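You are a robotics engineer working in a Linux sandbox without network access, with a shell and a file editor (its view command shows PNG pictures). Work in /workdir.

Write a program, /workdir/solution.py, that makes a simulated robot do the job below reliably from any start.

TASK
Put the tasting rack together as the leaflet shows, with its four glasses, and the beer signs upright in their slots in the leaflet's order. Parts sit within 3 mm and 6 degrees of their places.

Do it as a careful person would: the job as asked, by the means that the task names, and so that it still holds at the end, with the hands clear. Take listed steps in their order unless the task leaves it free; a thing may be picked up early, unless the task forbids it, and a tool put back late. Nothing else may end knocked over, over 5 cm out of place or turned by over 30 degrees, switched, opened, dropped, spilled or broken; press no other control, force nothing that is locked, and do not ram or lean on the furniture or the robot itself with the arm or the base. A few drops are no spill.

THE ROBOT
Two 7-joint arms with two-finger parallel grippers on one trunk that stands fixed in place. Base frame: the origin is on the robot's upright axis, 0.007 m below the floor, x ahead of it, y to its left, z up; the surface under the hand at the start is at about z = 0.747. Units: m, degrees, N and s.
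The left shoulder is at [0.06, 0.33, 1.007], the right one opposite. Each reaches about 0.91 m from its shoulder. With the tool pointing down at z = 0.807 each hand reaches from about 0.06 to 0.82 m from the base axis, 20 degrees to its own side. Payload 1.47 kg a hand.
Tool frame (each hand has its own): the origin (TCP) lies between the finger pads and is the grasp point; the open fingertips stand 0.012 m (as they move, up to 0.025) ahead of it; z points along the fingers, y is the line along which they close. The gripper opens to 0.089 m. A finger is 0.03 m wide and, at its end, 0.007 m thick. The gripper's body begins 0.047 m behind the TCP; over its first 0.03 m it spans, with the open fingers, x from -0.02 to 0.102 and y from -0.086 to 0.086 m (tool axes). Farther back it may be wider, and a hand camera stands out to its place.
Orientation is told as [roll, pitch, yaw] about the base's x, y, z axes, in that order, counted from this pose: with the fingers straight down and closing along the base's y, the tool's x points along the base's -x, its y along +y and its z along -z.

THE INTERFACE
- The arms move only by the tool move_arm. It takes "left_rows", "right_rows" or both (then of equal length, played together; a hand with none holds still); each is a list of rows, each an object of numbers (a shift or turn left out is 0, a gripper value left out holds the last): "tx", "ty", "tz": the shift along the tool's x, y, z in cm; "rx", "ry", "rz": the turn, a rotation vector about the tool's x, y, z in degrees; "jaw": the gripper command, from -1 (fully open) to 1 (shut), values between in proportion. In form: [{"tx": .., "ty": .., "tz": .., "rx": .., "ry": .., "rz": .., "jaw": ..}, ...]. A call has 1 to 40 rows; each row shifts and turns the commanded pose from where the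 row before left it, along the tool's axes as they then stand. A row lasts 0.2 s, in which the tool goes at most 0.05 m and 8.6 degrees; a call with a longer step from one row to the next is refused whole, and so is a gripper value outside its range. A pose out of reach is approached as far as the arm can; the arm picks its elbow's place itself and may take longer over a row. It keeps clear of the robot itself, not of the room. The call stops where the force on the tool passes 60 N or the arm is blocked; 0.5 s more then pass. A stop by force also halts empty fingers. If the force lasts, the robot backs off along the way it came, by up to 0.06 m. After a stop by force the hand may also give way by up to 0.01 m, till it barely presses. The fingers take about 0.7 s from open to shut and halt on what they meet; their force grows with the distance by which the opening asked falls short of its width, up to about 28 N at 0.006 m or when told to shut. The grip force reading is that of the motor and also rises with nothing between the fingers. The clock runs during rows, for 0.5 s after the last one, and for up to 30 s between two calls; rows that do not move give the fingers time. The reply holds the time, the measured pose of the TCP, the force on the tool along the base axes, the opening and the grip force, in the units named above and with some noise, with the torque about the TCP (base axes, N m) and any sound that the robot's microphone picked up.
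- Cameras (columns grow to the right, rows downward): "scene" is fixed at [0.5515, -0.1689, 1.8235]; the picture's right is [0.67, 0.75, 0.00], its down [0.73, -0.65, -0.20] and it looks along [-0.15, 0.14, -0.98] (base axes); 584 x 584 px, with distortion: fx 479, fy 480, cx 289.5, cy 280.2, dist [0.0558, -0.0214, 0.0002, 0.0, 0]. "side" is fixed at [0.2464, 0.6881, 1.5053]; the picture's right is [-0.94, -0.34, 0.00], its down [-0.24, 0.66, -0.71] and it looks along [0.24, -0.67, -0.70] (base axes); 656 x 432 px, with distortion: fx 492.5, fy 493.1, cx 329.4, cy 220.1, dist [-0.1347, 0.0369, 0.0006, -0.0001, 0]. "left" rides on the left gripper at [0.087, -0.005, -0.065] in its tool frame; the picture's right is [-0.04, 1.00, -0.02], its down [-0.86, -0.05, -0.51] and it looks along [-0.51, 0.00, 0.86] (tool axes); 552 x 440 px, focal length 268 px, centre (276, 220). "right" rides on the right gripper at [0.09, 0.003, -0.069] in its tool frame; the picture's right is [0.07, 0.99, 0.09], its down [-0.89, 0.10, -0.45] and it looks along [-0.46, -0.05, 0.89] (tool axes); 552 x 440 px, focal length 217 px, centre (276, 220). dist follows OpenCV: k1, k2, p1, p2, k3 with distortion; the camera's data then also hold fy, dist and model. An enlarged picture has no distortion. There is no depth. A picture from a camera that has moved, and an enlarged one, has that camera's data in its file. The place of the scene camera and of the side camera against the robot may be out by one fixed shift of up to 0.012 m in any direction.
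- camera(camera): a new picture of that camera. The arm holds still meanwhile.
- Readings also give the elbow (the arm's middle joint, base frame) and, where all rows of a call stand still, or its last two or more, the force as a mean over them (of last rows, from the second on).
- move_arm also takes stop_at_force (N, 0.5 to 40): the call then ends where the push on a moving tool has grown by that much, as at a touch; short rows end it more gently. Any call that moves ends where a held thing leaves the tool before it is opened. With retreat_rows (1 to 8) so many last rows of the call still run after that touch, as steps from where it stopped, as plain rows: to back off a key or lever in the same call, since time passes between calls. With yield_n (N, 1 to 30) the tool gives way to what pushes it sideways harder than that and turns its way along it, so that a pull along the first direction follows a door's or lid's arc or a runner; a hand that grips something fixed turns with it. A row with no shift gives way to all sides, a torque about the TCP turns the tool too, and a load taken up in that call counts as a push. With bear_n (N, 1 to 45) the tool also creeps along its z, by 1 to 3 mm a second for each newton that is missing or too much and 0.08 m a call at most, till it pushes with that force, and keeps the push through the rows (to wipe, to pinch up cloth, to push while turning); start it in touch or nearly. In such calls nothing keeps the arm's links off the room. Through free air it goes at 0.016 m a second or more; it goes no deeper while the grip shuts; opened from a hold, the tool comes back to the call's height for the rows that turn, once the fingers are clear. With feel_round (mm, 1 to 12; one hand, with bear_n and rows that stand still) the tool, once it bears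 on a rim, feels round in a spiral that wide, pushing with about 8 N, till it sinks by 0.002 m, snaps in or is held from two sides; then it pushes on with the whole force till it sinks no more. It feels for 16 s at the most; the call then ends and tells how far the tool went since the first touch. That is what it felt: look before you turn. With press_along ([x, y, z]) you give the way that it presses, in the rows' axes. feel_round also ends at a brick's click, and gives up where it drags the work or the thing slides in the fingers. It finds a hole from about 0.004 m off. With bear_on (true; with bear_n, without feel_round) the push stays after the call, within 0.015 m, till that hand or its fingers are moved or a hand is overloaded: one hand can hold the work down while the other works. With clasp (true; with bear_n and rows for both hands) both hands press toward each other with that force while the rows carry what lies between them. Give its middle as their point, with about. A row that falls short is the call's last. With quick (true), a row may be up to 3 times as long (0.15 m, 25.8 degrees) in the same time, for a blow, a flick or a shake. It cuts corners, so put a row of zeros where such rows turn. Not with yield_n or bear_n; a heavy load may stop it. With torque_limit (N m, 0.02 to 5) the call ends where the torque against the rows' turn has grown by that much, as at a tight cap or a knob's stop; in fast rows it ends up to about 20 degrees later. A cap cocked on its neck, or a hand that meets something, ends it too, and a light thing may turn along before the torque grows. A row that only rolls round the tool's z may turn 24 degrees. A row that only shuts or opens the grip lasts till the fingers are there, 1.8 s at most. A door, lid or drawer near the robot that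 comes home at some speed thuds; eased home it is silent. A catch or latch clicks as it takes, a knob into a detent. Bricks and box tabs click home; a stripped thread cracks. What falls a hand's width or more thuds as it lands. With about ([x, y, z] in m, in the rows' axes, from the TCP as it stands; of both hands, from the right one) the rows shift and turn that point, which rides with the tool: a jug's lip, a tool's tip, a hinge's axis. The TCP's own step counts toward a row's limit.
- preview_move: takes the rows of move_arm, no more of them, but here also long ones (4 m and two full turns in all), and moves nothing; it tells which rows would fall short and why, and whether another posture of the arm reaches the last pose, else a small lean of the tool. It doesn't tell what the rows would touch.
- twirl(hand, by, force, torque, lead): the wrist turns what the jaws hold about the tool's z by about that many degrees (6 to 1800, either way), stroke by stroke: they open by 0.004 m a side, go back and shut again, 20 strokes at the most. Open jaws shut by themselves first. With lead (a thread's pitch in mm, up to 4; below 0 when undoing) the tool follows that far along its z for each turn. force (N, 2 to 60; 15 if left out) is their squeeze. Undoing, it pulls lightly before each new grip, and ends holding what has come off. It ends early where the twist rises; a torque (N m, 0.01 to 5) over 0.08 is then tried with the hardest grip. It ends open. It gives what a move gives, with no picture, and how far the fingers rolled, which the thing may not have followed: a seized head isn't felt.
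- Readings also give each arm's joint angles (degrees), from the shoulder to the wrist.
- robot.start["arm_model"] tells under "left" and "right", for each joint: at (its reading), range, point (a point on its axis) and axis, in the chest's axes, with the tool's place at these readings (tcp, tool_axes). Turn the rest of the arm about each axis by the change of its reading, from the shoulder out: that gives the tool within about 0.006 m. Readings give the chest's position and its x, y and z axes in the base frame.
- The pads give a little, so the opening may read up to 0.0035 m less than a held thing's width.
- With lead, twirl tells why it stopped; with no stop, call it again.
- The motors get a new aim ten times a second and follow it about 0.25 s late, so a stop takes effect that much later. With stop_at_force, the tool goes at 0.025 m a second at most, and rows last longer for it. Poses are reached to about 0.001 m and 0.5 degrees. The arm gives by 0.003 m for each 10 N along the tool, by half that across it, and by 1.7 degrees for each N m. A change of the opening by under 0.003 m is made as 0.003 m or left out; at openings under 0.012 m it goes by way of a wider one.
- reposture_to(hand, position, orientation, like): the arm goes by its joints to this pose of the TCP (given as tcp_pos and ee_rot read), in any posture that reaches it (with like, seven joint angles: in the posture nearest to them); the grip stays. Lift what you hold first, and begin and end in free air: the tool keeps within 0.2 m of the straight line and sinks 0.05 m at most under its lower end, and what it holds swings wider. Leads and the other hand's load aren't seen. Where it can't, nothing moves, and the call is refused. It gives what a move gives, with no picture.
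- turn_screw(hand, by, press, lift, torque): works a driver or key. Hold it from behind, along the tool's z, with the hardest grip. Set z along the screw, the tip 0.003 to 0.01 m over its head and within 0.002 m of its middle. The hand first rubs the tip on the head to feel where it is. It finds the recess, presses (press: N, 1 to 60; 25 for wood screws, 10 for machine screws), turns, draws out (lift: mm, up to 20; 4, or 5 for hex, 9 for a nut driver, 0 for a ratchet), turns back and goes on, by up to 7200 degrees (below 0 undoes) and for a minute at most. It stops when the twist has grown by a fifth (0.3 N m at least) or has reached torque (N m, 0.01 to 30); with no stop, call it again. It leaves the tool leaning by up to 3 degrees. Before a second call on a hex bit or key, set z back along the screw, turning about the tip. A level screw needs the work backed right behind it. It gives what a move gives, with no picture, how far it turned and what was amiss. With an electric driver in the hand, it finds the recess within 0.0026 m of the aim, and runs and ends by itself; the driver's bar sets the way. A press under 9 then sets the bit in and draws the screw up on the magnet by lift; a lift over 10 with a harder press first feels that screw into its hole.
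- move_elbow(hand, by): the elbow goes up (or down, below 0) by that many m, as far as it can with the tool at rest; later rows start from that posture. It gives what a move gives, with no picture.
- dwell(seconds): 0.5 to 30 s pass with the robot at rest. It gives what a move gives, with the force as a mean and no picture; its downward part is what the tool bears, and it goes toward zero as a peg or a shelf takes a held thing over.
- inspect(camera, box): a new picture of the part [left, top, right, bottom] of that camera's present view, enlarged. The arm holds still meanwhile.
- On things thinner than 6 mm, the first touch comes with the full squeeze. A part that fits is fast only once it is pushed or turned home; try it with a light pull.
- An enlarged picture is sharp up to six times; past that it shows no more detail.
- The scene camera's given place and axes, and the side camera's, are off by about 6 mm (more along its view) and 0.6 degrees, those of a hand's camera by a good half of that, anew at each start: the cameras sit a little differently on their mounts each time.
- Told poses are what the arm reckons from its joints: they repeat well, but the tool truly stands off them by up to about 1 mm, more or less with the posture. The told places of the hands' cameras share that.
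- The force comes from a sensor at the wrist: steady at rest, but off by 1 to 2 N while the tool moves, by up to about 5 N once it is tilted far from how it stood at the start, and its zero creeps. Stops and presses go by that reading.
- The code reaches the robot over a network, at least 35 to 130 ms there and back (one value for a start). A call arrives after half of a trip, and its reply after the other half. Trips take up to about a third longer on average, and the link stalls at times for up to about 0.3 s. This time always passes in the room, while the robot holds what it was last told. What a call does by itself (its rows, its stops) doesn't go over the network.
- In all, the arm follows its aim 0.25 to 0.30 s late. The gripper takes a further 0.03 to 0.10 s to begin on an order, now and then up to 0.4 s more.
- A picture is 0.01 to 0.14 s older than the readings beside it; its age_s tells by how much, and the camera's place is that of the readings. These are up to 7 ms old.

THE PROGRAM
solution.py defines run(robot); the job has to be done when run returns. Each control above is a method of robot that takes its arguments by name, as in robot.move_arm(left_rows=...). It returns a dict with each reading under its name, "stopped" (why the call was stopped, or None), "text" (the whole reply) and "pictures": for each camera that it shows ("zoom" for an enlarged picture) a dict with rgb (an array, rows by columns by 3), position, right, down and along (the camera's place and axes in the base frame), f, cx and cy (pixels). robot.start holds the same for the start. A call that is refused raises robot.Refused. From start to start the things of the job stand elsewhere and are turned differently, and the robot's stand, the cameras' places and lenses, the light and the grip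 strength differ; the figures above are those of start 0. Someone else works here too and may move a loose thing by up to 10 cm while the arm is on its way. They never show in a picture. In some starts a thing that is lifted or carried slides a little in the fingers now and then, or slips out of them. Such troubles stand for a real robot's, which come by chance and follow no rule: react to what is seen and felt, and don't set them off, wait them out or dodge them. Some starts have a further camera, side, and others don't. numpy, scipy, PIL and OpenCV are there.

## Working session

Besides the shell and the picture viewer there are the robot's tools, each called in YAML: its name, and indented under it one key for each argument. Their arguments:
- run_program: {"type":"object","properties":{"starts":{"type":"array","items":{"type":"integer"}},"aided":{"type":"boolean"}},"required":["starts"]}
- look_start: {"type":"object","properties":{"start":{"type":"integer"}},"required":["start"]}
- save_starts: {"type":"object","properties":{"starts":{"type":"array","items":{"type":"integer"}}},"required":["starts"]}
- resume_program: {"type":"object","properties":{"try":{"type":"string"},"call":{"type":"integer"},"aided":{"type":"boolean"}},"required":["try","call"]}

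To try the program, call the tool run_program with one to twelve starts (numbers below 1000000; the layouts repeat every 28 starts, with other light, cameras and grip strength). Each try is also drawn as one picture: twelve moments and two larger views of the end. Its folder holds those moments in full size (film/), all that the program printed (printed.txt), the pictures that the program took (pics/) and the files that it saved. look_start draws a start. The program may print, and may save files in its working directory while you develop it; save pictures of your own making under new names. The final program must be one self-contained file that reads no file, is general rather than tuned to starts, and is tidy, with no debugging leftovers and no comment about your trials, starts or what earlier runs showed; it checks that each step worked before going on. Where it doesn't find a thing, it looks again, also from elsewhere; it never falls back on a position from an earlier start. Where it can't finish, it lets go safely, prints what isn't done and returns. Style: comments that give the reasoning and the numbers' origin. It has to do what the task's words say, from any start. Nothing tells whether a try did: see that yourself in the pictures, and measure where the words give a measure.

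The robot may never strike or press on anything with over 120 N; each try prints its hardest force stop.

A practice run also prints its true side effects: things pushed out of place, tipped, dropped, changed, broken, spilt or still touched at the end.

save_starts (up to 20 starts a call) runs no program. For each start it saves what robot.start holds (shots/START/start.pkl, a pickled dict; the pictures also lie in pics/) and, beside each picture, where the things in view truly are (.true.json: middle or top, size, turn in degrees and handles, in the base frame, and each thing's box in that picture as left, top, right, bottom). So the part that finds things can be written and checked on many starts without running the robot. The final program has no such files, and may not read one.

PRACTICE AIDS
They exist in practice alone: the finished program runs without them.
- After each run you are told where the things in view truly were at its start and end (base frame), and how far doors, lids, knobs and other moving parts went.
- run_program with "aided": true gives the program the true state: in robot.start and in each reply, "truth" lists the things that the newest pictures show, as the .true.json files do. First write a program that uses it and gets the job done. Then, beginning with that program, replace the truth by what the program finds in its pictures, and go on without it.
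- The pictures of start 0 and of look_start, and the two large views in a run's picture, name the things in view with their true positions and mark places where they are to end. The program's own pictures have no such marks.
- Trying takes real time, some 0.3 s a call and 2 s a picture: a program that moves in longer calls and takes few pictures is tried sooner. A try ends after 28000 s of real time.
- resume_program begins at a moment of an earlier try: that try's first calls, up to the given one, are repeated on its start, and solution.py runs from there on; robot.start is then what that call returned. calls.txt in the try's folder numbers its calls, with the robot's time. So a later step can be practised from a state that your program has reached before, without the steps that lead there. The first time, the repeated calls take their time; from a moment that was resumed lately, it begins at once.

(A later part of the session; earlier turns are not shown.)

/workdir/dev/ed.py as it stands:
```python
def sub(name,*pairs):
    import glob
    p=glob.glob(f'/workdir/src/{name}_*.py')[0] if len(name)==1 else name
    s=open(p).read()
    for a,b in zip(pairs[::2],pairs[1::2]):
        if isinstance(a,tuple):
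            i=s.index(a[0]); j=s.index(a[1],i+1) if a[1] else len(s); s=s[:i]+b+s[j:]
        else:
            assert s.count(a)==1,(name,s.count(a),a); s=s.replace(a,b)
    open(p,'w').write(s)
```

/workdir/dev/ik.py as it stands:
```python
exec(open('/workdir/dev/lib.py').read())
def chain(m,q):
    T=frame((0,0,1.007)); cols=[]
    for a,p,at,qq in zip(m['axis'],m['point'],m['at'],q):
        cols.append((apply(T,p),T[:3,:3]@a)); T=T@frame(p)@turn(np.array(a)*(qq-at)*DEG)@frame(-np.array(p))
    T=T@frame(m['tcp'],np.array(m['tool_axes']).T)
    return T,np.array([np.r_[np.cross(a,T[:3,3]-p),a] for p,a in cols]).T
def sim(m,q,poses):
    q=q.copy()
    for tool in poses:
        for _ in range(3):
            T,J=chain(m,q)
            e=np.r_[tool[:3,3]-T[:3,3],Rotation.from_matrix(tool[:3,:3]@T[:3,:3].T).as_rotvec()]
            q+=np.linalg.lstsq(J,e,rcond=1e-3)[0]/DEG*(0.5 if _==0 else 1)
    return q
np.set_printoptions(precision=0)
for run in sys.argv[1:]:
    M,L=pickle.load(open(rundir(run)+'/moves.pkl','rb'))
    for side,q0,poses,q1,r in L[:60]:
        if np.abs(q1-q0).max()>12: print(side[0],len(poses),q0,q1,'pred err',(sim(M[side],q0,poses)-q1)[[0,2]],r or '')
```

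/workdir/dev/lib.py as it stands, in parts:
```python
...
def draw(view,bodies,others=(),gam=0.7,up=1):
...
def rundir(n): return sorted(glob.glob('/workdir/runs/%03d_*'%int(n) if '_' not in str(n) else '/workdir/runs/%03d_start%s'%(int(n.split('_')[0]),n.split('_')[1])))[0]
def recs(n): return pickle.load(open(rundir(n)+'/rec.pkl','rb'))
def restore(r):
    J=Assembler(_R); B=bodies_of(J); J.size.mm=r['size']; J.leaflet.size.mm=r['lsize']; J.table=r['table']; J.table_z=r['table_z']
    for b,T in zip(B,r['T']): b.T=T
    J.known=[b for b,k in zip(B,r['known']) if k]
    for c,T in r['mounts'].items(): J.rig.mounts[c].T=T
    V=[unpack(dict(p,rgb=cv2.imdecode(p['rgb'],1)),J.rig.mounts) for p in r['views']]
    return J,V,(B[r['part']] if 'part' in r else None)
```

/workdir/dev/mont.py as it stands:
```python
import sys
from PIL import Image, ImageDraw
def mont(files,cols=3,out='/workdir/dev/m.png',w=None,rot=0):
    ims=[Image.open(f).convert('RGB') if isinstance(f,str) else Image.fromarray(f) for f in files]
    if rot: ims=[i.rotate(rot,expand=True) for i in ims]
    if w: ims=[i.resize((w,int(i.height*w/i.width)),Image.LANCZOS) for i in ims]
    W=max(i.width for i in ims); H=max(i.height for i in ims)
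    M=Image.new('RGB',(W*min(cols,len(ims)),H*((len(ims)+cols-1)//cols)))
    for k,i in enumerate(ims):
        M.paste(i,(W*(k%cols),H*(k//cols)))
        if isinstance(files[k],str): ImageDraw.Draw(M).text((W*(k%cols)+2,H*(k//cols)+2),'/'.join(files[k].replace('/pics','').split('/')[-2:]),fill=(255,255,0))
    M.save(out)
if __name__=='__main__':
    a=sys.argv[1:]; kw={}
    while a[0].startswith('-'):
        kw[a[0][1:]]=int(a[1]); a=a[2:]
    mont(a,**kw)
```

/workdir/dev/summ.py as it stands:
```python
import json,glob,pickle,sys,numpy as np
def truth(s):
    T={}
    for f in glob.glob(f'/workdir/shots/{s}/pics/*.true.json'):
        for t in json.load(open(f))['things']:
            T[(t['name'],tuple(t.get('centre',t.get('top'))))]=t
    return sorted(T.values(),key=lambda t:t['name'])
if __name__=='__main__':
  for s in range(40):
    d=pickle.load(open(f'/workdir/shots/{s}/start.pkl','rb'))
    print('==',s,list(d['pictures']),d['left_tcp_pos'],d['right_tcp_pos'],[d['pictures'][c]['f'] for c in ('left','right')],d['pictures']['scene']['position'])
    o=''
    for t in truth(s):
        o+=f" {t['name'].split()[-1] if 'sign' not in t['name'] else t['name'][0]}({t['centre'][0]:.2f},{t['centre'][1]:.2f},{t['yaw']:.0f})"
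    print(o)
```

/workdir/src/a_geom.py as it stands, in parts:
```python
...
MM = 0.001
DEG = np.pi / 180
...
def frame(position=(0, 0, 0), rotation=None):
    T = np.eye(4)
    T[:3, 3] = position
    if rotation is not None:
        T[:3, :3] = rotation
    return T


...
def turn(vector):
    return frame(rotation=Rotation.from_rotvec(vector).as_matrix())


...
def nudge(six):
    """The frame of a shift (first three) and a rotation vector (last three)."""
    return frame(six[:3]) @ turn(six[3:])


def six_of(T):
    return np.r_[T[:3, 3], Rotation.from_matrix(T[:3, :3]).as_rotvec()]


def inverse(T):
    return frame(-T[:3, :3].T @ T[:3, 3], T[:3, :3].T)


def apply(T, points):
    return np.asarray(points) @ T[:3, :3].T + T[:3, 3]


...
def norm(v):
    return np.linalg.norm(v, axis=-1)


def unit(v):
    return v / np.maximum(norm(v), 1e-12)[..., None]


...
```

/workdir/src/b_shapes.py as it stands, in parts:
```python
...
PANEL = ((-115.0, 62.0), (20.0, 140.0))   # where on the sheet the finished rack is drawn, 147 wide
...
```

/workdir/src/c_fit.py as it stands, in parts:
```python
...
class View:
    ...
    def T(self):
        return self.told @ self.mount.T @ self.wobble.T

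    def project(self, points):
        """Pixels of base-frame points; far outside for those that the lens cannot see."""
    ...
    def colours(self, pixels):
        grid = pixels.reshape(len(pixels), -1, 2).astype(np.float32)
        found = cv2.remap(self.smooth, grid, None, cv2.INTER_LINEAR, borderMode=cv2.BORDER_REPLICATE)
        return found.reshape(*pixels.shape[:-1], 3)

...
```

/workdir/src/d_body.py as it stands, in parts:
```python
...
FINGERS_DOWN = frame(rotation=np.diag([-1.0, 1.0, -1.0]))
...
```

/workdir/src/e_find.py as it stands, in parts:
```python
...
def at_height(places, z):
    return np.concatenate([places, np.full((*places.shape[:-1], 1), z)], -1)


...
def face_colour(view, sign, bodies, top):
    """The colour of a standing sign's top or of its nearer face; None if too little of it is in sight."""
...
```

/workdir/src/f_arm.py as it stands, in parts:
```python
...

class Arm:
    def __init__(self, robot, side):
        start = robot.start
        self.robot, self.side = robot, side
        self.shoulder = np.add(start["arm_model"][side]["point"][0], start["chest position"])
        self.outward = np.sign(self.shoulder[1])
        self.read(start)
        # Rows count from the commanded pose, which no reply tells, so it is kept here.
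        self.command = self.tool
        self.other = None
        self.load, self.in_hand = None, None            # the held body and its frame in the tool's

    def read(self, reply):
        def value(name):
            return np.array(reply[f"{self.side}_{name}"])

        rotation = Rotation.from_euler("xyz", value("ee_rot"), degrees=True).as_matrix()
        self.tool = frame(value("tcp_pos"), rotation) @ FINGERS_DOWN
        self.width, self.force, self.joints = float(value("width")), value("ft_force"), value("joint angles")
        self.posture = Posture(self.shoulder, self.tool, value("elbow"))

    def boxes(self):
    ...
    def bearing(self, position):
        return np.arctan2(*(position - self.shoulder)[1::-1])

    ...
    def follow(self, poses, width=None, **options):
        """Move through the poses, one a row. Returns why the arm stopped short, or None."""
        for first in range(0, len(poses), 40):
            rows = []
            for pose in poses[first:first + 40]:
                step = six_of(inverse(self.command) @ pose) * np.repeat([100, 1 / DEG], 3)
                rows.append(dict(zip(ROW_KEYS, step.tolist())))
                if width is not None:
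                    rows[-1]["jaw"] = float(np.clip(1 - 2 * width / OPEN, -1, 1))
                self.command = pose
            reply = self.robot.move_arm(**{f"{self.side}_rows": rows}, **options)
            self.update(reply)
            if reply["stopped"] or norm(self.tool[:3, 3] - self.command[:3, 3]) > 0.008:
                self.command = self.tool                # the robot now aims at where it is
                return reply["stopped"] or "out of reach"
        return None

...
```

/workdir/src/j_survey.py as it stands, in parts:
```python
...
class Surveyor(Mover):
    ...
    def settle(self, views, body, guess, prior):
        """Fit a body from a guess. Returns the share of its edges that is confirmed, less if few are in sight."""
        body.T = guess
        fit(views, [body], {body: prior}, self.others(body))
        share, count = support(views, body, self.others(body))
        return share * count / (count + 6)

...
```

```bash
cd /workdir && grep -hE "order" runs/01[345]*/log.txt | sed 's/np.float64//g' | awk '{print $(NF-1),$NF}' | cut -c1-60 | sed -E 's/([0-9]\.[0-9]{2})[0-9]+/\1/g' | tr '\n' ' '; grep -E -B2 -A9 "MISHAP" runs/014_start15/log.txt | grep -vE "^ +[0-9]+ +[0-9]+     [lr] 3 " | cut -c1-150; python3 - <<'E'
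exec(open('/workdir/dev/lib.py').read())
ims=[]
for run in ('14_0','14_21','14_17','14_22'):
  R=recs(run); best={}
  for i,r in enumerate(R):
    if r['tag']!='measure' or not 7<=r['part']<=10: continue
    J,V,p=restore(r)
    if p.T[2,3]<J.paddle.T[2,3]+0.012: continue
    J.settle(V,p,p.T,r['prior'])
    for v in V:
        eye=apply(inverse(p.T),v.T[:3,3]); q=abs(unit(eye)[1])
        g=np.stack(np.meshgrid(np.arange(-26,26,.25),[np.sign(eye[1])*2.6],np.arange(37,-12,-.25),indexing='ij'),-1)[:,0].transpose(1,0,2)*J.size.mm
        if q>best.get(r['part'],(0,))[0]: best[r['part']]=(q,(255*(v.colours(v.project(apply(p.T,g)))/255)**.7).astype(np.uint8))
  ims+=[b[1] for b in best.values()]
mont(ims,cols=8)
R=recs('14_15')
for i,r in enumerate(R):
    if r['tag']=='measure': print(i,r['n'],[np.round(t['centre'][:2],3).tolist() for t in r['truth'] if t['name']=='tasting glass']) if r['part']>10 else 0
E
```

```text
[(0.98), (0.72)] [(0.97), (0.72)] [(1.87), (1.41)] [(2.89), (2.28)] [(0.82), (0.52)] [(0.96), (0.76)] [(0.99), (0.70)] [(2.86), (2.19)] [(0.96), (0.76)] [(0.0), (0.0)] [(1.92), (1.50)] [(1.69), (1.59)] [(0.0), (0.0)] [(1.93), (1.43)] [(0.89), (0.77)] [(0.94), (0.73)] [(1.89), (1.52)] [(0.0), (0.0)] [(0.0), (0.0)]  122   211     l 7 [0.454 0.312 0.937] e [-0.4  0.1  0.2] w88.9 F [0.1 0.  0.2] M [0.01, 0.01, -0.01] spin 273 elb 55 gap 94   
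 123   213     r 11 [ 0.636 -0.227  0.856] e [ 0.1 -0.2 -0.5] w88.9 F [ 0.3 -0.1 -0.1] M [0.02, 0.04, 0.0] spin 295 elb -28 gap 385   
 125   213 MISHAP the block is not where it was
 129   219     r 5 [ 0.636 -0.227  0.956] e [-0.2 -0.4 -1.1] w88.9 F [ 0.3  0.2 -0.2] M [-0.03, 0.05, 0.0] spin 295 elb -24 gap 384   
 133   220 find_block True 3
 133   220 PLAN sign ('2.11', 'right', 'w5', array([ 0.,  0., 47.]), array([ 0.,  0., -1.]))
 134   223     r 6 [ 0.635 -0.225  0.858] e [ 0.7 -0.3 -0.3] w88.9 F [ 0.1 -0.1  0.1] M [0.02, 0.02, 0.01] spin 294 elb -28 gap 383   
 136   223   measure#21 sign [-0.1 -0.2 -0.  -0.1  0.1 -0.2] [('l', '0.00/4'), ('r', '0.96/34')] [0.67 0.54] [-0.3 -0.2 -1.2]
--
 182   290     r 29 [ 0.49  -0.004  0.938] e [ 1.1  0.  -1.3] w88.9 F [-0.1 -0.1  0. ] M [0.01, -0.01, 0.0] spin 53 elb -47 gap 257   
 183   294     l 17 [0.344 0.229 0.883] e [ 0.8  0.8 -0.3] w88.9 F [-0.3  0.   0.2] M [0.01, -0.05, -0.02] spin 171 elb 40 gap 92   
 185   294 MISHAP the glass is not where it should be
 187   297     l 5 [0.344 0.229 0.984] e [ 0.4  0.4 -1. ] w88.9 F [-0.4  0.1  0.3] M [-0.02, -0.08, -0.01] spin 171 elb 55 gap 90   
 193   300 find_glasses True 3
 193   300 PLAN glass ('1.29', 'left', 'w55', array([ 0.,  0., 91.]), array([ 0.,  0., -1.]))
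 194   306     r 7 [0.591 0.023 0.938] e [ 1.2  0.4 -1.3] w88.9 F [ 0.1 -0.2  0. ] M [0.04, 0.02, 0.01] spin 87 elb -48 gap 119   
 196   310     l 12 [0.326 0.153 0.884] e [ 0.1  0.8 -0.9] w88.9 F [-0.2  0.4  0.5] M [-0.04, -0.03, -0.02] spin 244 elb 16 gap 146   
29 185 [[0.468, 0.463], [0.357, 0.505], [0.326, 0.154], [0.553, 0.513], [0.468, 0.463], [0.357, 0.505], [0.326, 0.154], [0.553, 0.513]]
31 197 [[0.468, 0.463], [0.357, 0.505], [0.326, 0.154], [0.553, 0.513]]
32 204 [[0.468, 0.463], [0.357, 0.505], [0.491, 0.197], [0.553, 0.513], [0.468, 0.463], [0.357, 0.505], [0.491, 0.197], [0.553, 0.513]]
33 211 [[0.468, 0.463], [0.357, 0.505], [0.491, 0.198], [0.553, 0.513], [0.468, 0.463], [0.357, 0.505], [0.491, 0.198], [0.553, 0.513]]
34 215 [[0.468, 0.463], [0.357, 0.505], [0.491, 0.198], [0.553, 0.513], [0.468, 0.463], [0.357, 0.505], [0.491, 0.198], [0.553, 0.513]]
35 222 [[0.511, 0.13], [0.357, 0.505], [0.491, 0.198], [0.553, 0.513], [0.511, 0.13], [0.357, 0.505], [0.491, 0.198], [0.553, 0.513]]
36 229 [[0.51, 0.13], [0.357, 0.505], [0.491, 0.198], [0.553, 0.513], [0.51, 0.13], [0.357, 0.505], [0.491, 0.198], [0.553, 0.513]]
37 232 [[0.51, 0.13], [0.357, 0.505], [0.491, 0.198], [0.553, 0.513]]
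38 239 [[0.51, 0.13], [0.357, 0.505], [0.491, 0.198], [0.532, 0.063], [0.51, 0.13], [0.357, 0.505], [0.491, 0.198], [0.532, 0.063]]
39 246 [[0.51, 0.13], [0.357, 0.505], [0.491, 0.198], [0.531, 0.064], [0.51, 0.13], [0.357, 0.505], [0.491, 0.198], [0.531, 0.064]]
40 249 [[0.51, 0.13], [0.357, 0.505], [0.491, 0.198], [0.531, 0.064]]
41 256 [[0.51, 0.13], [0.552, -0.005], [0.491, 0.198], [0.531, 0.064], [0.51, 0.13], [0.552, -0.005], [0.491, 0.198], [0.531, 0.064]]
42 263 [[0.51, 0.13], [0.554, -0.003], [0.491, 0.198], [0.531, 0.064], [0.51, 0.13], [0.554, -0.003], [0.491, 0.198], [0.531, 0.064]]
```

View /workdir/dev/m.png

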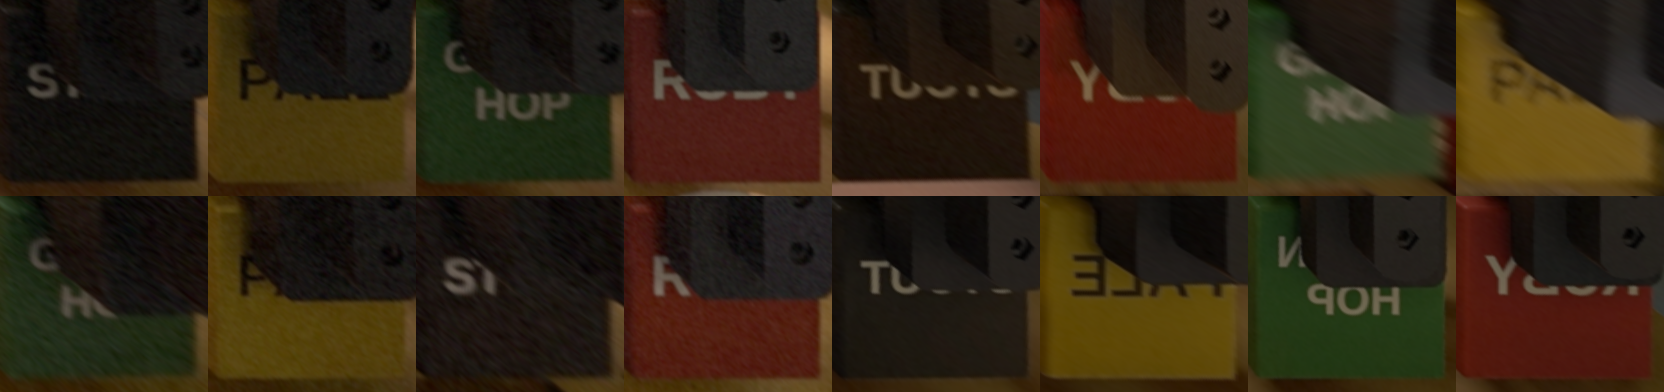

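```bash
cd /workdir && python3 - <<'E'
exec(open('/workdir/dev/lib.py').read())
ims=[]
for run in ('14_15','14_17','14_19','14_21','14_22','15_20'):
  for r in recs(run):
    if r['tag']!='order': continue
    J,V,p=restore(r); print(run,np.round(r['drawn']).tolist())
    for v in V:
      for top in (0,1):
        c=[face_colour(v,s,J.known,top) for s in J.signs]
        if sum(x is not None for x in c)>1: print('  ',v.cam,top,[None if x is None else np.round(x).tolist() for x in c])
    ims.append(draw(V[-1],J.signs,J.known))
mont(ims,cols=3)
E
```

```text
14_15 [[29.0, 28.0, 23.0], [94.0, 70.0, 27.0], [33.0, 47.0, 24.0], [64.0, 27.0, 26.0]]
   right 0 [None, None, [51.0, 34.0, 12.0], [56.0, 55.0, 16.0]]
   right 0 [None, [74.0, 37.0, 11.0], [36.0, 25.0, 9.0], [44.0, 40.0, 10.0]]
   right 1 [[220.0, 183.0, 68.0], [175.0, 85.0, 67.0], [75.0, 68.0, 54.0], None]
14_17 [[64.0, 49.0, 39.0], [83.0, 56.0, 34.0], [66.0, 48.0, 35.0], [78.0, 51.0, 37.0]]
   right 0 [[40.0, 38.0, 23.0], [25.0, 17.0, 9.0], [57.0, 23.0, 14.0], [59.0, 37.0, 9.0]]
   right 0 [[46.0, 40.0, 20.0], [48.0, 35.0, 20.0], None, [72.0, 49.0, 14.0]]
   right 1 [[68.0, 95.0, 64.0], [66.0, 60.0, 61.0], [143.0, 70.0, 63.0], [179.0, 144.0, 57.0]]
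14_19 [[31.0, 31.0, 27.0], [101.0, 79.0, 32.0], [36.0, 52.0, 31.0], [70.0, 32.0, 30.0]]
   right 0 [None, [56.0, 37.0, 4.0], [60.0, 57.0, 28.0], [33.0, 25.0, 14.0]]
   right 0 [None, None, [68.0, 62.0, 31.0], [36.0, 28.0, 16.0]]
   right 1 [[190.0, 98.0, 95.0], [249.0, 211.0, 99.0], [101.0, 147.0, 88.0], None]
14_21 [[30.0, 29.0, 29.0], [72.0, 31.0, 28.0], [36.0, 51.0, 33.0], [101.0, 78.0, 29.0]]
   right 0 [[68.0, 24.0, 13.0], [41.0, 25.0, 1.0], [21.0, 25.0, 8.0], [14.0, 9.0, 4.0]]
   right 0 [[77.0, 18.0, 3.0], [76.0, 45.0, 3.0], [46.0, 37.0, 11.0], None]
   right 1 [[165.0, 63.0, 61.0], [210.0, 157.0, 49.0], [73.0, 107.0, 60.0], [46.0, 40.0, 35.0]]
14_22 [[29.0, 28.0, 26.0], [98.0, 76.0, 22.0], [32.0, 51.0, 27.0], [71.0, 28.0, 24.0]]
   right 0 [[44.0, 34.0, 16.0], [70.0, 46.0, 1.0], [54.0, 53.0, 25.0], [74.0, 32.0, 14.0]]
   right 0 [[53.0, 39.0, 18.0], None, [65.0, 58.0, 30.0], [75.0, 24.0, 9.0]]
   right 1 [[71.0, 66.0, 59.0], [199.0, 160.0, 55.0], [74.0, 106.0, 59.0], None]
15_20 [[32.0, 29.0, 25.0], [104.0, 81.0, 20.0], [36.0, 53.0, 31.0], [76.0, 34.0, 20.0]]
   right 0 [None, [25.0, 15.0, 7.0], [35.0, 34.0, 12.0], [61.0, 37.0, 7.0]]
   right 0 [None, None, [40.0, 33.0, 13.0], [58.0, 37.0, 5.0]]
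   right 1 [[127.0, 56.0, 46.0], [64.0, 57.0, 53.0], [64.0, 86.0, 53.0], None]
```

View /workdir/dev/m.png

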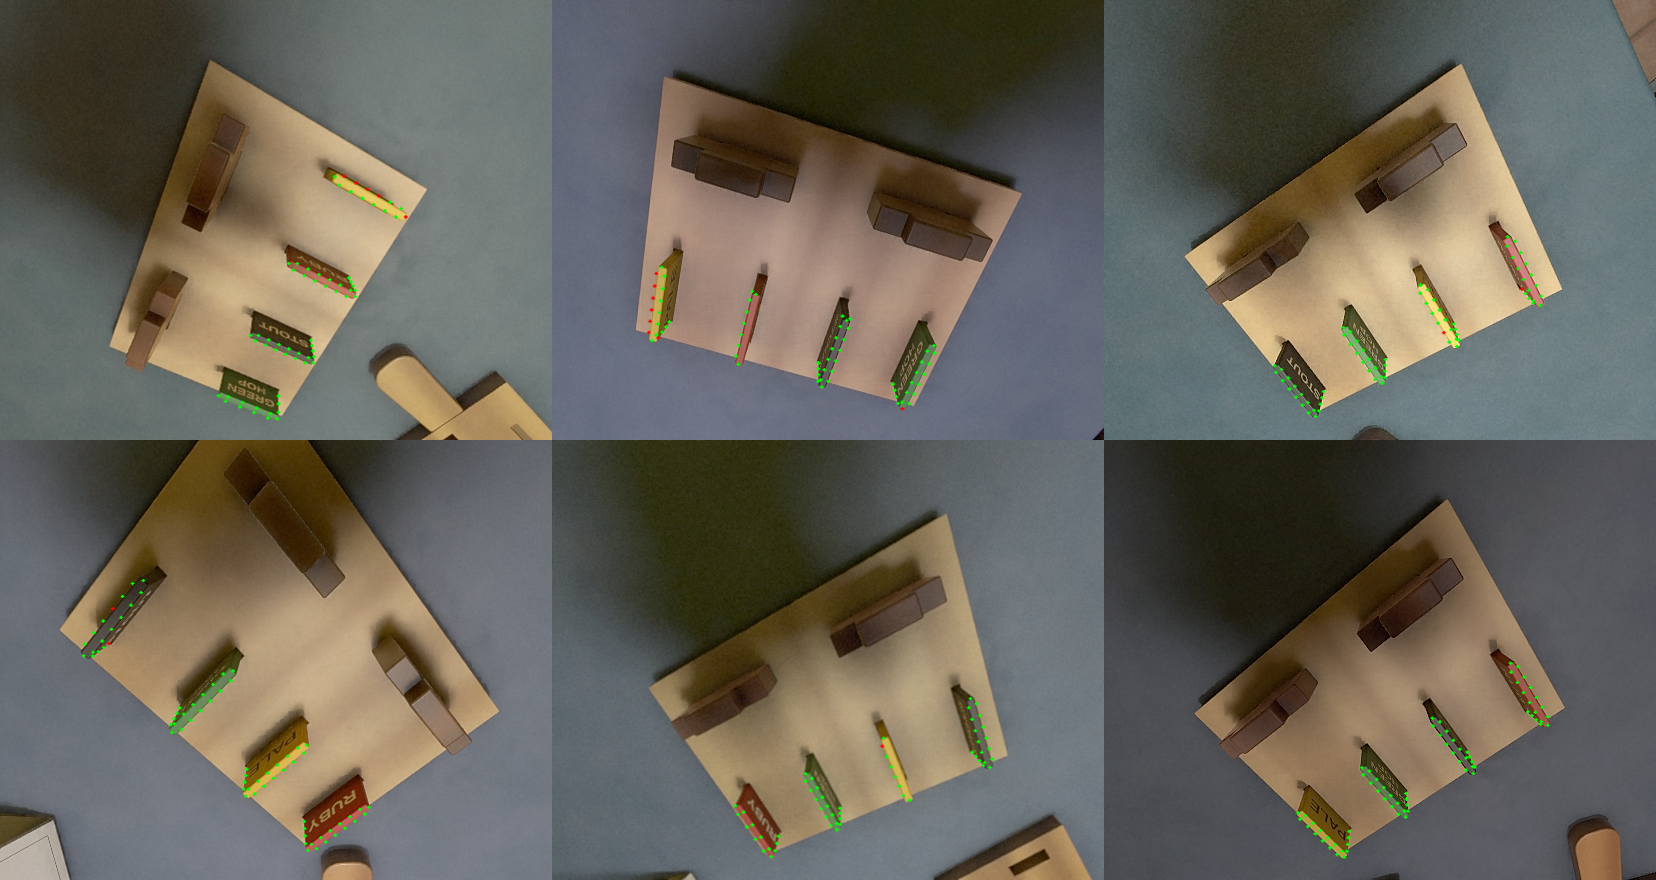

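```bash
cd /workdir && python3 - <<'E'
exec(open('/workdir/dev/lib.py').read())
ims=[]
for d in sorted(glob.glob('/workdir/runs/01[345]_*')):
  for r in pickle.load(open(d+'/rec.pkl','rb')):
    if r['tag']!='leaflet': continue
    J,V,p=restore(r); view=V[0]; leaflet=J.leaflet
    across, up = np.arange(*PANEL[0], 0.5), np.arange(*PANEL[1], 0.5)
    sheet = at_height(np.stack(np.meshgrid(across, up), -1), 0.0) * leaflet.size.mm
    panel = view.colours(view.project(apply(leaflet.T, sheet)))
    wood = (panel[..., 2] < 0.55 * np.percentile(panel[..., 2], 80)).astype(np.uint8)
    count, _, stats, _ = cv2.connectedComponentsWithStats(cv2.morphologyEx(wood, cv2.MORPH_OPEN, np.ones((7, 7))))
    left, bottom, width, h,_ = stats[1 + stats[1:, cv2.CC_STAT_AREA].argmax()]
    spots = np.rint(np.linspace((0.624, 0.120), (0.170, 0.205), 4) * width + (left, bottom)).astype(int)
    im=np.clip(panel*230/np.percentile(panel,90),0,255).astype(np.uint8)
    for x,y in spots: cv2.rectangle(im,(x-9,y-6),(x+9,y+6),(0,255,255),1)
    cv2.rectangle(im,(left,bottom),(left+width,bottom+h),(255,0,255),1)
    im=np.ascontiguousarray(im[::-1]); cv2.putText(im,d[-8:]+view.cam+' %d %d'%(width,h),(5,15),0,.5,(255,0,0)); ims.append(im)
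mont(ims,cols=5)
E
```

```text
(no output)
```

View /workdir/dev/m.png

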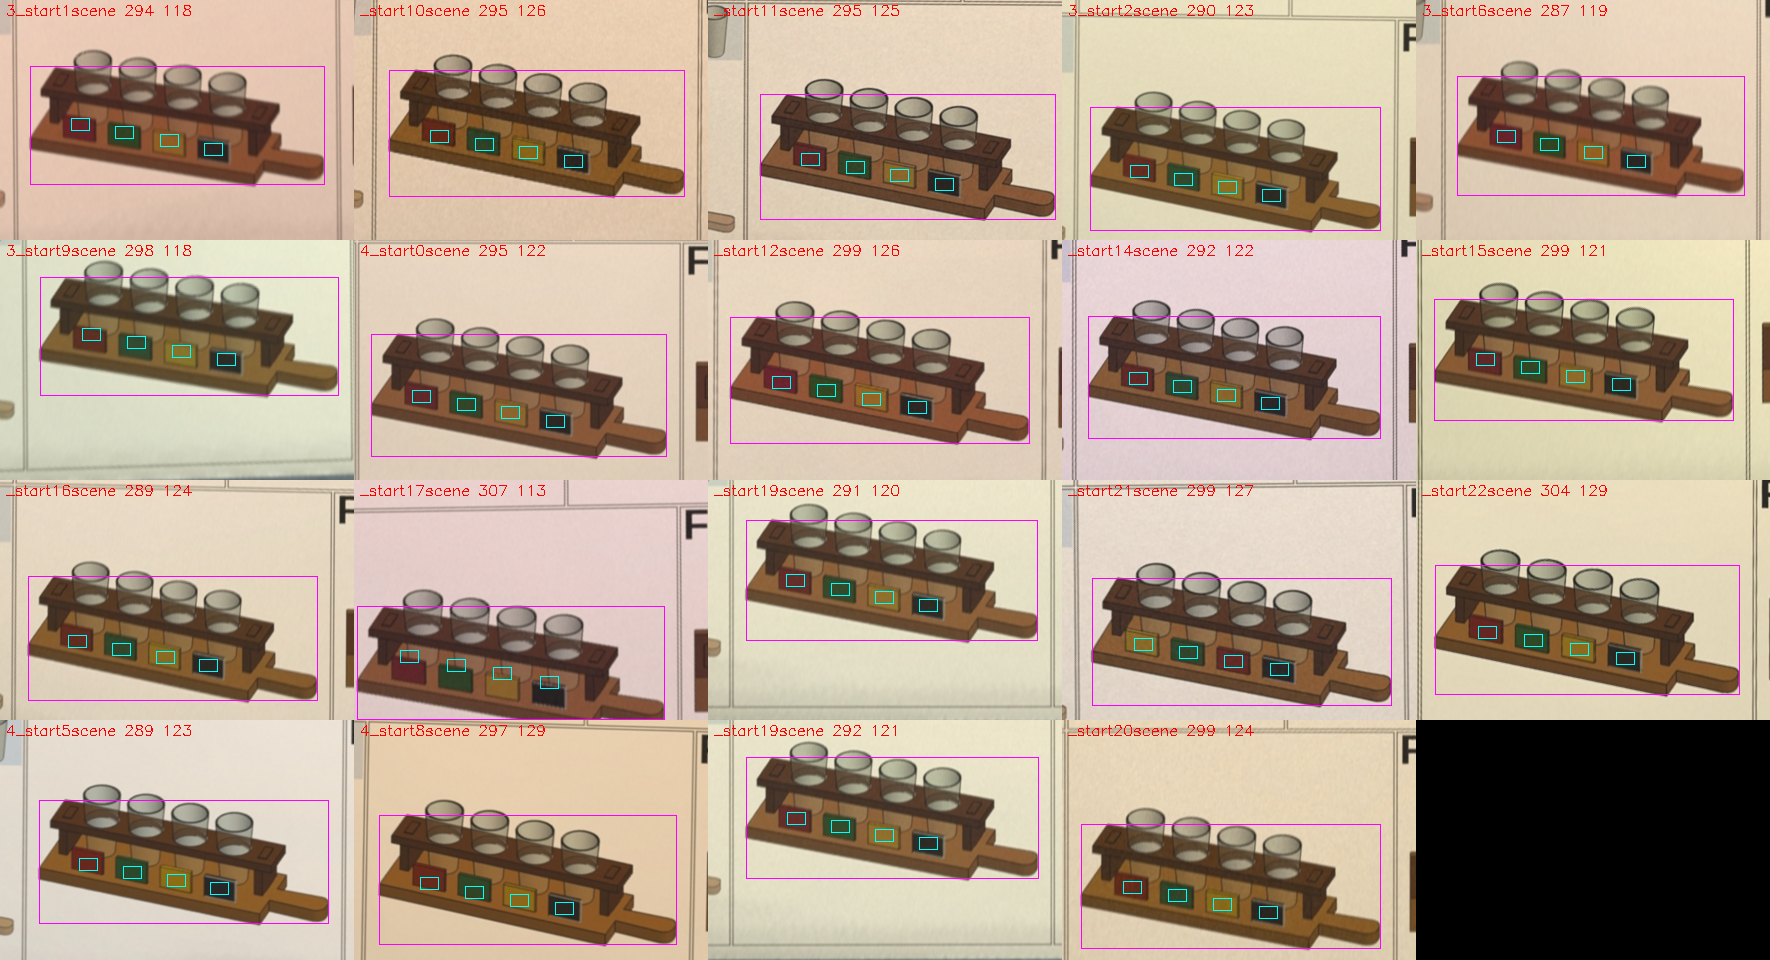

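```bash
cd /workdir
cat > /tmp/e.py <<'E'
exec(open('dev/ed.py').read())
sub('f',
("class Arm:","    def read("),'''class Arm:
    def __init__(self, robot, side):
        start = robot.start
        self.robot, self.side, self.model = robot, side, start["arm_model"][side]
        self.chest = frame(start["chest position"], np.transpose(start["chest axes"]))
        self.shoulder = apply(self.chest, self.model["point"][0])
        self.outward = np.sign(self.shoulder[1])
        self.read(start)
        # Rows count from the commanded pose, which no reply tells, so it is kept here.
        self.command = self.tool
        self.other = None
        self.load, self.in_hand = None, None            # the held body and its frame in the tool's

''',
("            reply = self.robot.move_arm(",None),'''            before = self.tool
            reply = self.robot.move_arm(**{f"{self.side}_rows": rows}, **options)
            self.update(reply)
            miss = six_of(inverse(self.command) @ self.tool)
            if reply["stopped"] or "bear_n" in options or norm(miss[:3]) > 0.008:
                self.command = self.tool                # the robot now aims at where it is
                return reply["stopped"] or "it ended elsewhere"
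            # The kept pose drifts with the way gone, while a reading is always good to about 0.5 mm.
            trust = min(0.3 + norm(self.tool[:3, 3] - before[:3, 3]) / 0.3, 1)
            self.command = self.command @ nudge(miss * np.repeat([trust, 0.3], 3))
        return None

    def update(self, reply):
        for arm in (self, self.other):
            arm.read(reply)
            if arm.load:
                arm.load.T = arm.tool @ arm.in_hand
                if arm.width < 0.0012:                  # the thinnest part, less what the pads give
                    arm.load = None

    def chain(self, joints):
        """The tool's pose at these joint angles, and how each joint moves it."""
        T, axes = self.chest, []
        for point, axis, angle in zip(self.model["point"], self.model["axis"], (joints - self.model["at"]) * DEG):
            axes.append((apply(T, point), T[:3, :3] @ axis))
            T = T @ frame(point) @ turn(np.multiply(axis, angle)) @ inverse(frame(point))
        T = T @ frame(self.model["tcp"], np.transpose(self.model["tool_axes"]))
        return T, np.array([np.r_[np.cross(axis, T[:3, 3] - point), axis] for point, axis in axes]).T

    def solve(self, joints, tool, fixed, rounds):
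        """Joint angles that come nearer to a tool pose, by damped least squares with one joint left alone."""
        for _ in range(rounds):
            T, slopes = self.chain(joints)
            slopes[:, fixed] = 0
            miss = np.r_[tool[:3, 3] - T[:3, 3], six_of(tool @ inverse(T))[3:]]
            step = np.linalg.solve(slopes.T @ slopes + 0.05 ** 2 * np.eye(7), slopes.T @ miss) / DEG
            joints = joints + step / max(np.abs(step).max() / 20, 1)
        return joints

    def untwisting(self):
        """Postures, 30 degrees apart, that lead to the third joint's zero while the tool stays about where it is.

        Rows let that joint drift. Then the elbow swings out toward the wall, or the first joint meets its stop.
        """
        goal = np.array([self.bearing(self.tool[:3, 3]) / DEG, 0, 0, 90, 0, 90, self.joints[6]])
        goal = self.solve(goal, self.tool, 2, 40)
        low, high = np.transpose(self.model["range"])
        if abs(self.joints[2]) < 15 or ((goal < low + 8) | (goal > high - 8)).any():
            return []
        count = int(np.abs(goal - self.joints).max() / 30) + 1
        return [self.solve(joints, self.tool, 0, 2) for joints in np.linspace(self.joints, goal, count + 1)[1:]]

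    def reposture(self, joints):
        tool = self.chain(joints)[0]
        angles = Rotation.from_matrix((tool @ FINGERS_DOWN)[:3, :3]).as_euler("xyz", degrees=True)
        self.update(self.robot.reposture_to(hand=self.side, position=tool[:3, 3].tolist(),
                                            orientation=angles.tolist(), like=joints.tolist()))
        self.command = self.tool
''')
E
python3 /tmp/e.py; python3 - <<'E'
exec(open('/workdir/dev/lib.py').read())
np.set_printoptions(precision=0)
class R: Refused=Exception
for s in (0,2,6,7,8,9,10,19,21,25):
    r=R(); r.start=pickle.load(open(f'/workdir/shots/{s}/start.pkl','rb'))
    for side in ('left','right'):
        a=Arm(r,side); Q=a.untwisting()
        if Q:
            P=[a.joints]+Q
            print(s,side,len(Q),Q[-1],'dev',[int(norm(a.chain(q)[0][:3,3]-a.tool[:3,3])/MM) for x,y in zip(P,P[1:]) for q in ((x+y)/2,y)],[int(np.abs(x-y).max()) for x,y in zip(P,P[1:])],[int(q[1]) for q in P])
E
```

```text
0 right 2 [  17.  -24.    0.  129.    0.   75. -163.] dev [4, 0, 2, 0] [23, 23] [-31, -25, -23]
2 left 3 [  19.  -21.    0.  117.    0.   83. -161.] dev [4, 0, 2, 0, 2, 0] [21, 21, 21] [-34, -25, -21, -20]
2 right 2 [  25.  -12.   -0.  123.   -0.   69. -155.] dev [2, 0, 1, 0] [20, 20] [-16, -13, -12]
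6 right 1 [  27.    7.    0.  103.   -0.   71. -152.] dev [0, 0] [19] [6, 6]
7 right 1 [  26.    2.    0.  112.   -0.   67. -154.] dev [0, 0] [16] [1, 1]
8 left 2 [  22.  -16.   -0.  126.    0.   69. -158.] dev [4, 0, 2, 0] [25, 25] [-22, -17, -15]
9 left 2 [  21.  -17.    0.  126.   -0.   72. -159.] dev [5, 0, 2, 0] [25, 25] [-25, -19, -17]
9 right 4 [  14.    2.   -0.  111.    0.   67. -166.] dev [25, 11, 8, 4, 2, 0, 0, 0] [32, 25, 25, 25] [-37, -4, 1, 1, 1]
19 left 1 [  25.  -12.    0.  117.    0.   75. -155.] dev [2, 0] [24] [-13, -12]
21 right 3 [  14.   12.    0.   99.   -0.   69. -166.] dev [12, 0, 3, 0, 2, 0] [27, 22, 21] [29, 16, 13, 12]
```

```bash
cd /workdir && cat > /tmp/e.py <<'E'
exec(open('dev/ed.py').read())
sub('f',
("        goal = np.array([self.bearing","    def reposture"),'''        if abs(self.joints[2]) < 15:
            return []
        goal = np.array([self.bearing(self.tool[:3, 3]) / DEG, 0, 0, 90, 0, 90, self.joints[6]])
        goal = self.solve(goal, self.tool, 2, 40)
        if abs(goal[4] - self.joints[4]) > 60:          # the wrist would flip over
            return []
        count = int(np.abs(goal - self.joints).max() / 30) + 1
        postures = [self.solve(joints, self.tool, 0, 2) for joints in np.linspace(self.joints, goal, count + 1)[1:]]
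        return [np.r_[joints[:6], np.clip(joints[6], -158, 158)] for joints in postures]   # short of its stops

''')
E
python3 /tmp/e.py; python3 - <<'E'
exec(open('/workdir/dev/lib.py').read())
np.set_printoptions(precision=0)
class R: Refused=Exception
for s in range(28):
    r=R(); r.start=pickle.load(open(f'/workdir/shots/{s}/start.pkl','rb'))
    for side in ('left','right'):
        a=Arm(r,side); Q=a.untwisting()
        if not Q and abs(a.joints[2])>15: print('NONE',s,side)
        if len(Q)>2:
            P=[a.joints]+Q
            print(s,side,len(Q),Q[-1],'dev',[int(norm(a.chain(q)[0][:3,3]-a.tool[:3,3])/MM) for x,y in zip(P,P[1:]) for q in ((x+y)/2,y)],[int(np.abs(x-y).max()) for x,y in zip(P,P[1:])],[int(q[1]) for q in P])
E
```

```text
2 left 3 [  19.  -21.    0.  117.    0.   83. -158.] dev [4, 0, 2, 0, 2, 0] [21, 21, 21] [-34, -25, -21, -20]
5 left 3 [  20.  -20.   -0.  118.   -0.   82. -158.] dev [4, 0, 2, 0, 1, 0] [20, 20, 20] [-32, -24, -20, -19]
6 left 3 [ -6. -15.  -0. 123.   0.  72. 158.] dev [4, 0, 2, 0, 1, 0] [20, 20, 20] [-25, -18, -15, -14]
7 left 3 [   8.  -14.   -0.  125.    0.   68. -158.] dev [13, 1, 5, 0, 2, 0] [27, 27, 27] [-42, -21, -15, -13]
8 right 4 [   9.   -4.    0.  120.    0.   64. -158.] dev [17, 4, 6, 2, 1, 0, 0, 0] [26, 23, 23, 23] [-40, -13, -6, -4, -3]
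9 right 4 [  14.    2.   -0.  111.    0.   67. -158.] dev [25, 11, 8, 4, 2, 0, 0, 0] [32, 25, 25, 25] [-37, -4, 1, 1, 1]
10 left 4 [  12.   -6.   -0.  121.    0.   65. -158.] dev [16, 4, 6, 2, 2, 0, 0, 0] [27, 23, 23, 23] [-44, -17, -9, -6, -6]
12 right 3 [  20.  -18.    0.  120.   -0.   78. -158.] dev [7, 0, 3, 0, 2, 0] [23, 23, 23] [-37, -24, -19, -18]
15 left 3 [  21.  -18.   -0.  120.   -0.   78. -158.] dev [8, 0, 4, 0, 2, 0] [24, 24, 24] [-39, -25, -19, -18]
16 right 3 [  16.  -12.   -0.  116.   -0.   77. -158.] dev [9, 0, 4, 0, 2, 0] [25, 25, 25] [-32, -18, -13, -12]
19 right 3 [   6.   -7.   -0.  117.    0.   71. -158.] dev [15, 1, 4, 0, 1, 0] [28, 28, 28] [-33, -13, -8, -7]
20 right 3 [  20.  -19.   -0.  119.    0.   80. -158.] dev [7, 0, 4, 0, 2, 0] [23, 23, 23] [-38, -25, -20, -19]
21 right 3 [  14.   12.    0.   99.   -0.   69. -158.] dev [12, 0, 3, 0, 2, 0] [27, 22, 21] [29, 16, 13, 12]
22 left 3 [  14.  -26.   -0.  123.   -0.   84. -158.] dev [6, 0, 3, 0, 2, 0] [23, 23, 23] [-45, -33, -27, -26]
25 left 4 [   2.  -11.   -0.  117.   -0.   75. -158.] dev [12, 2, 6, 1, 2, 0, 1, 0] [22, 22, 22, 22] [-47, -25, -15, -12, -11]
```

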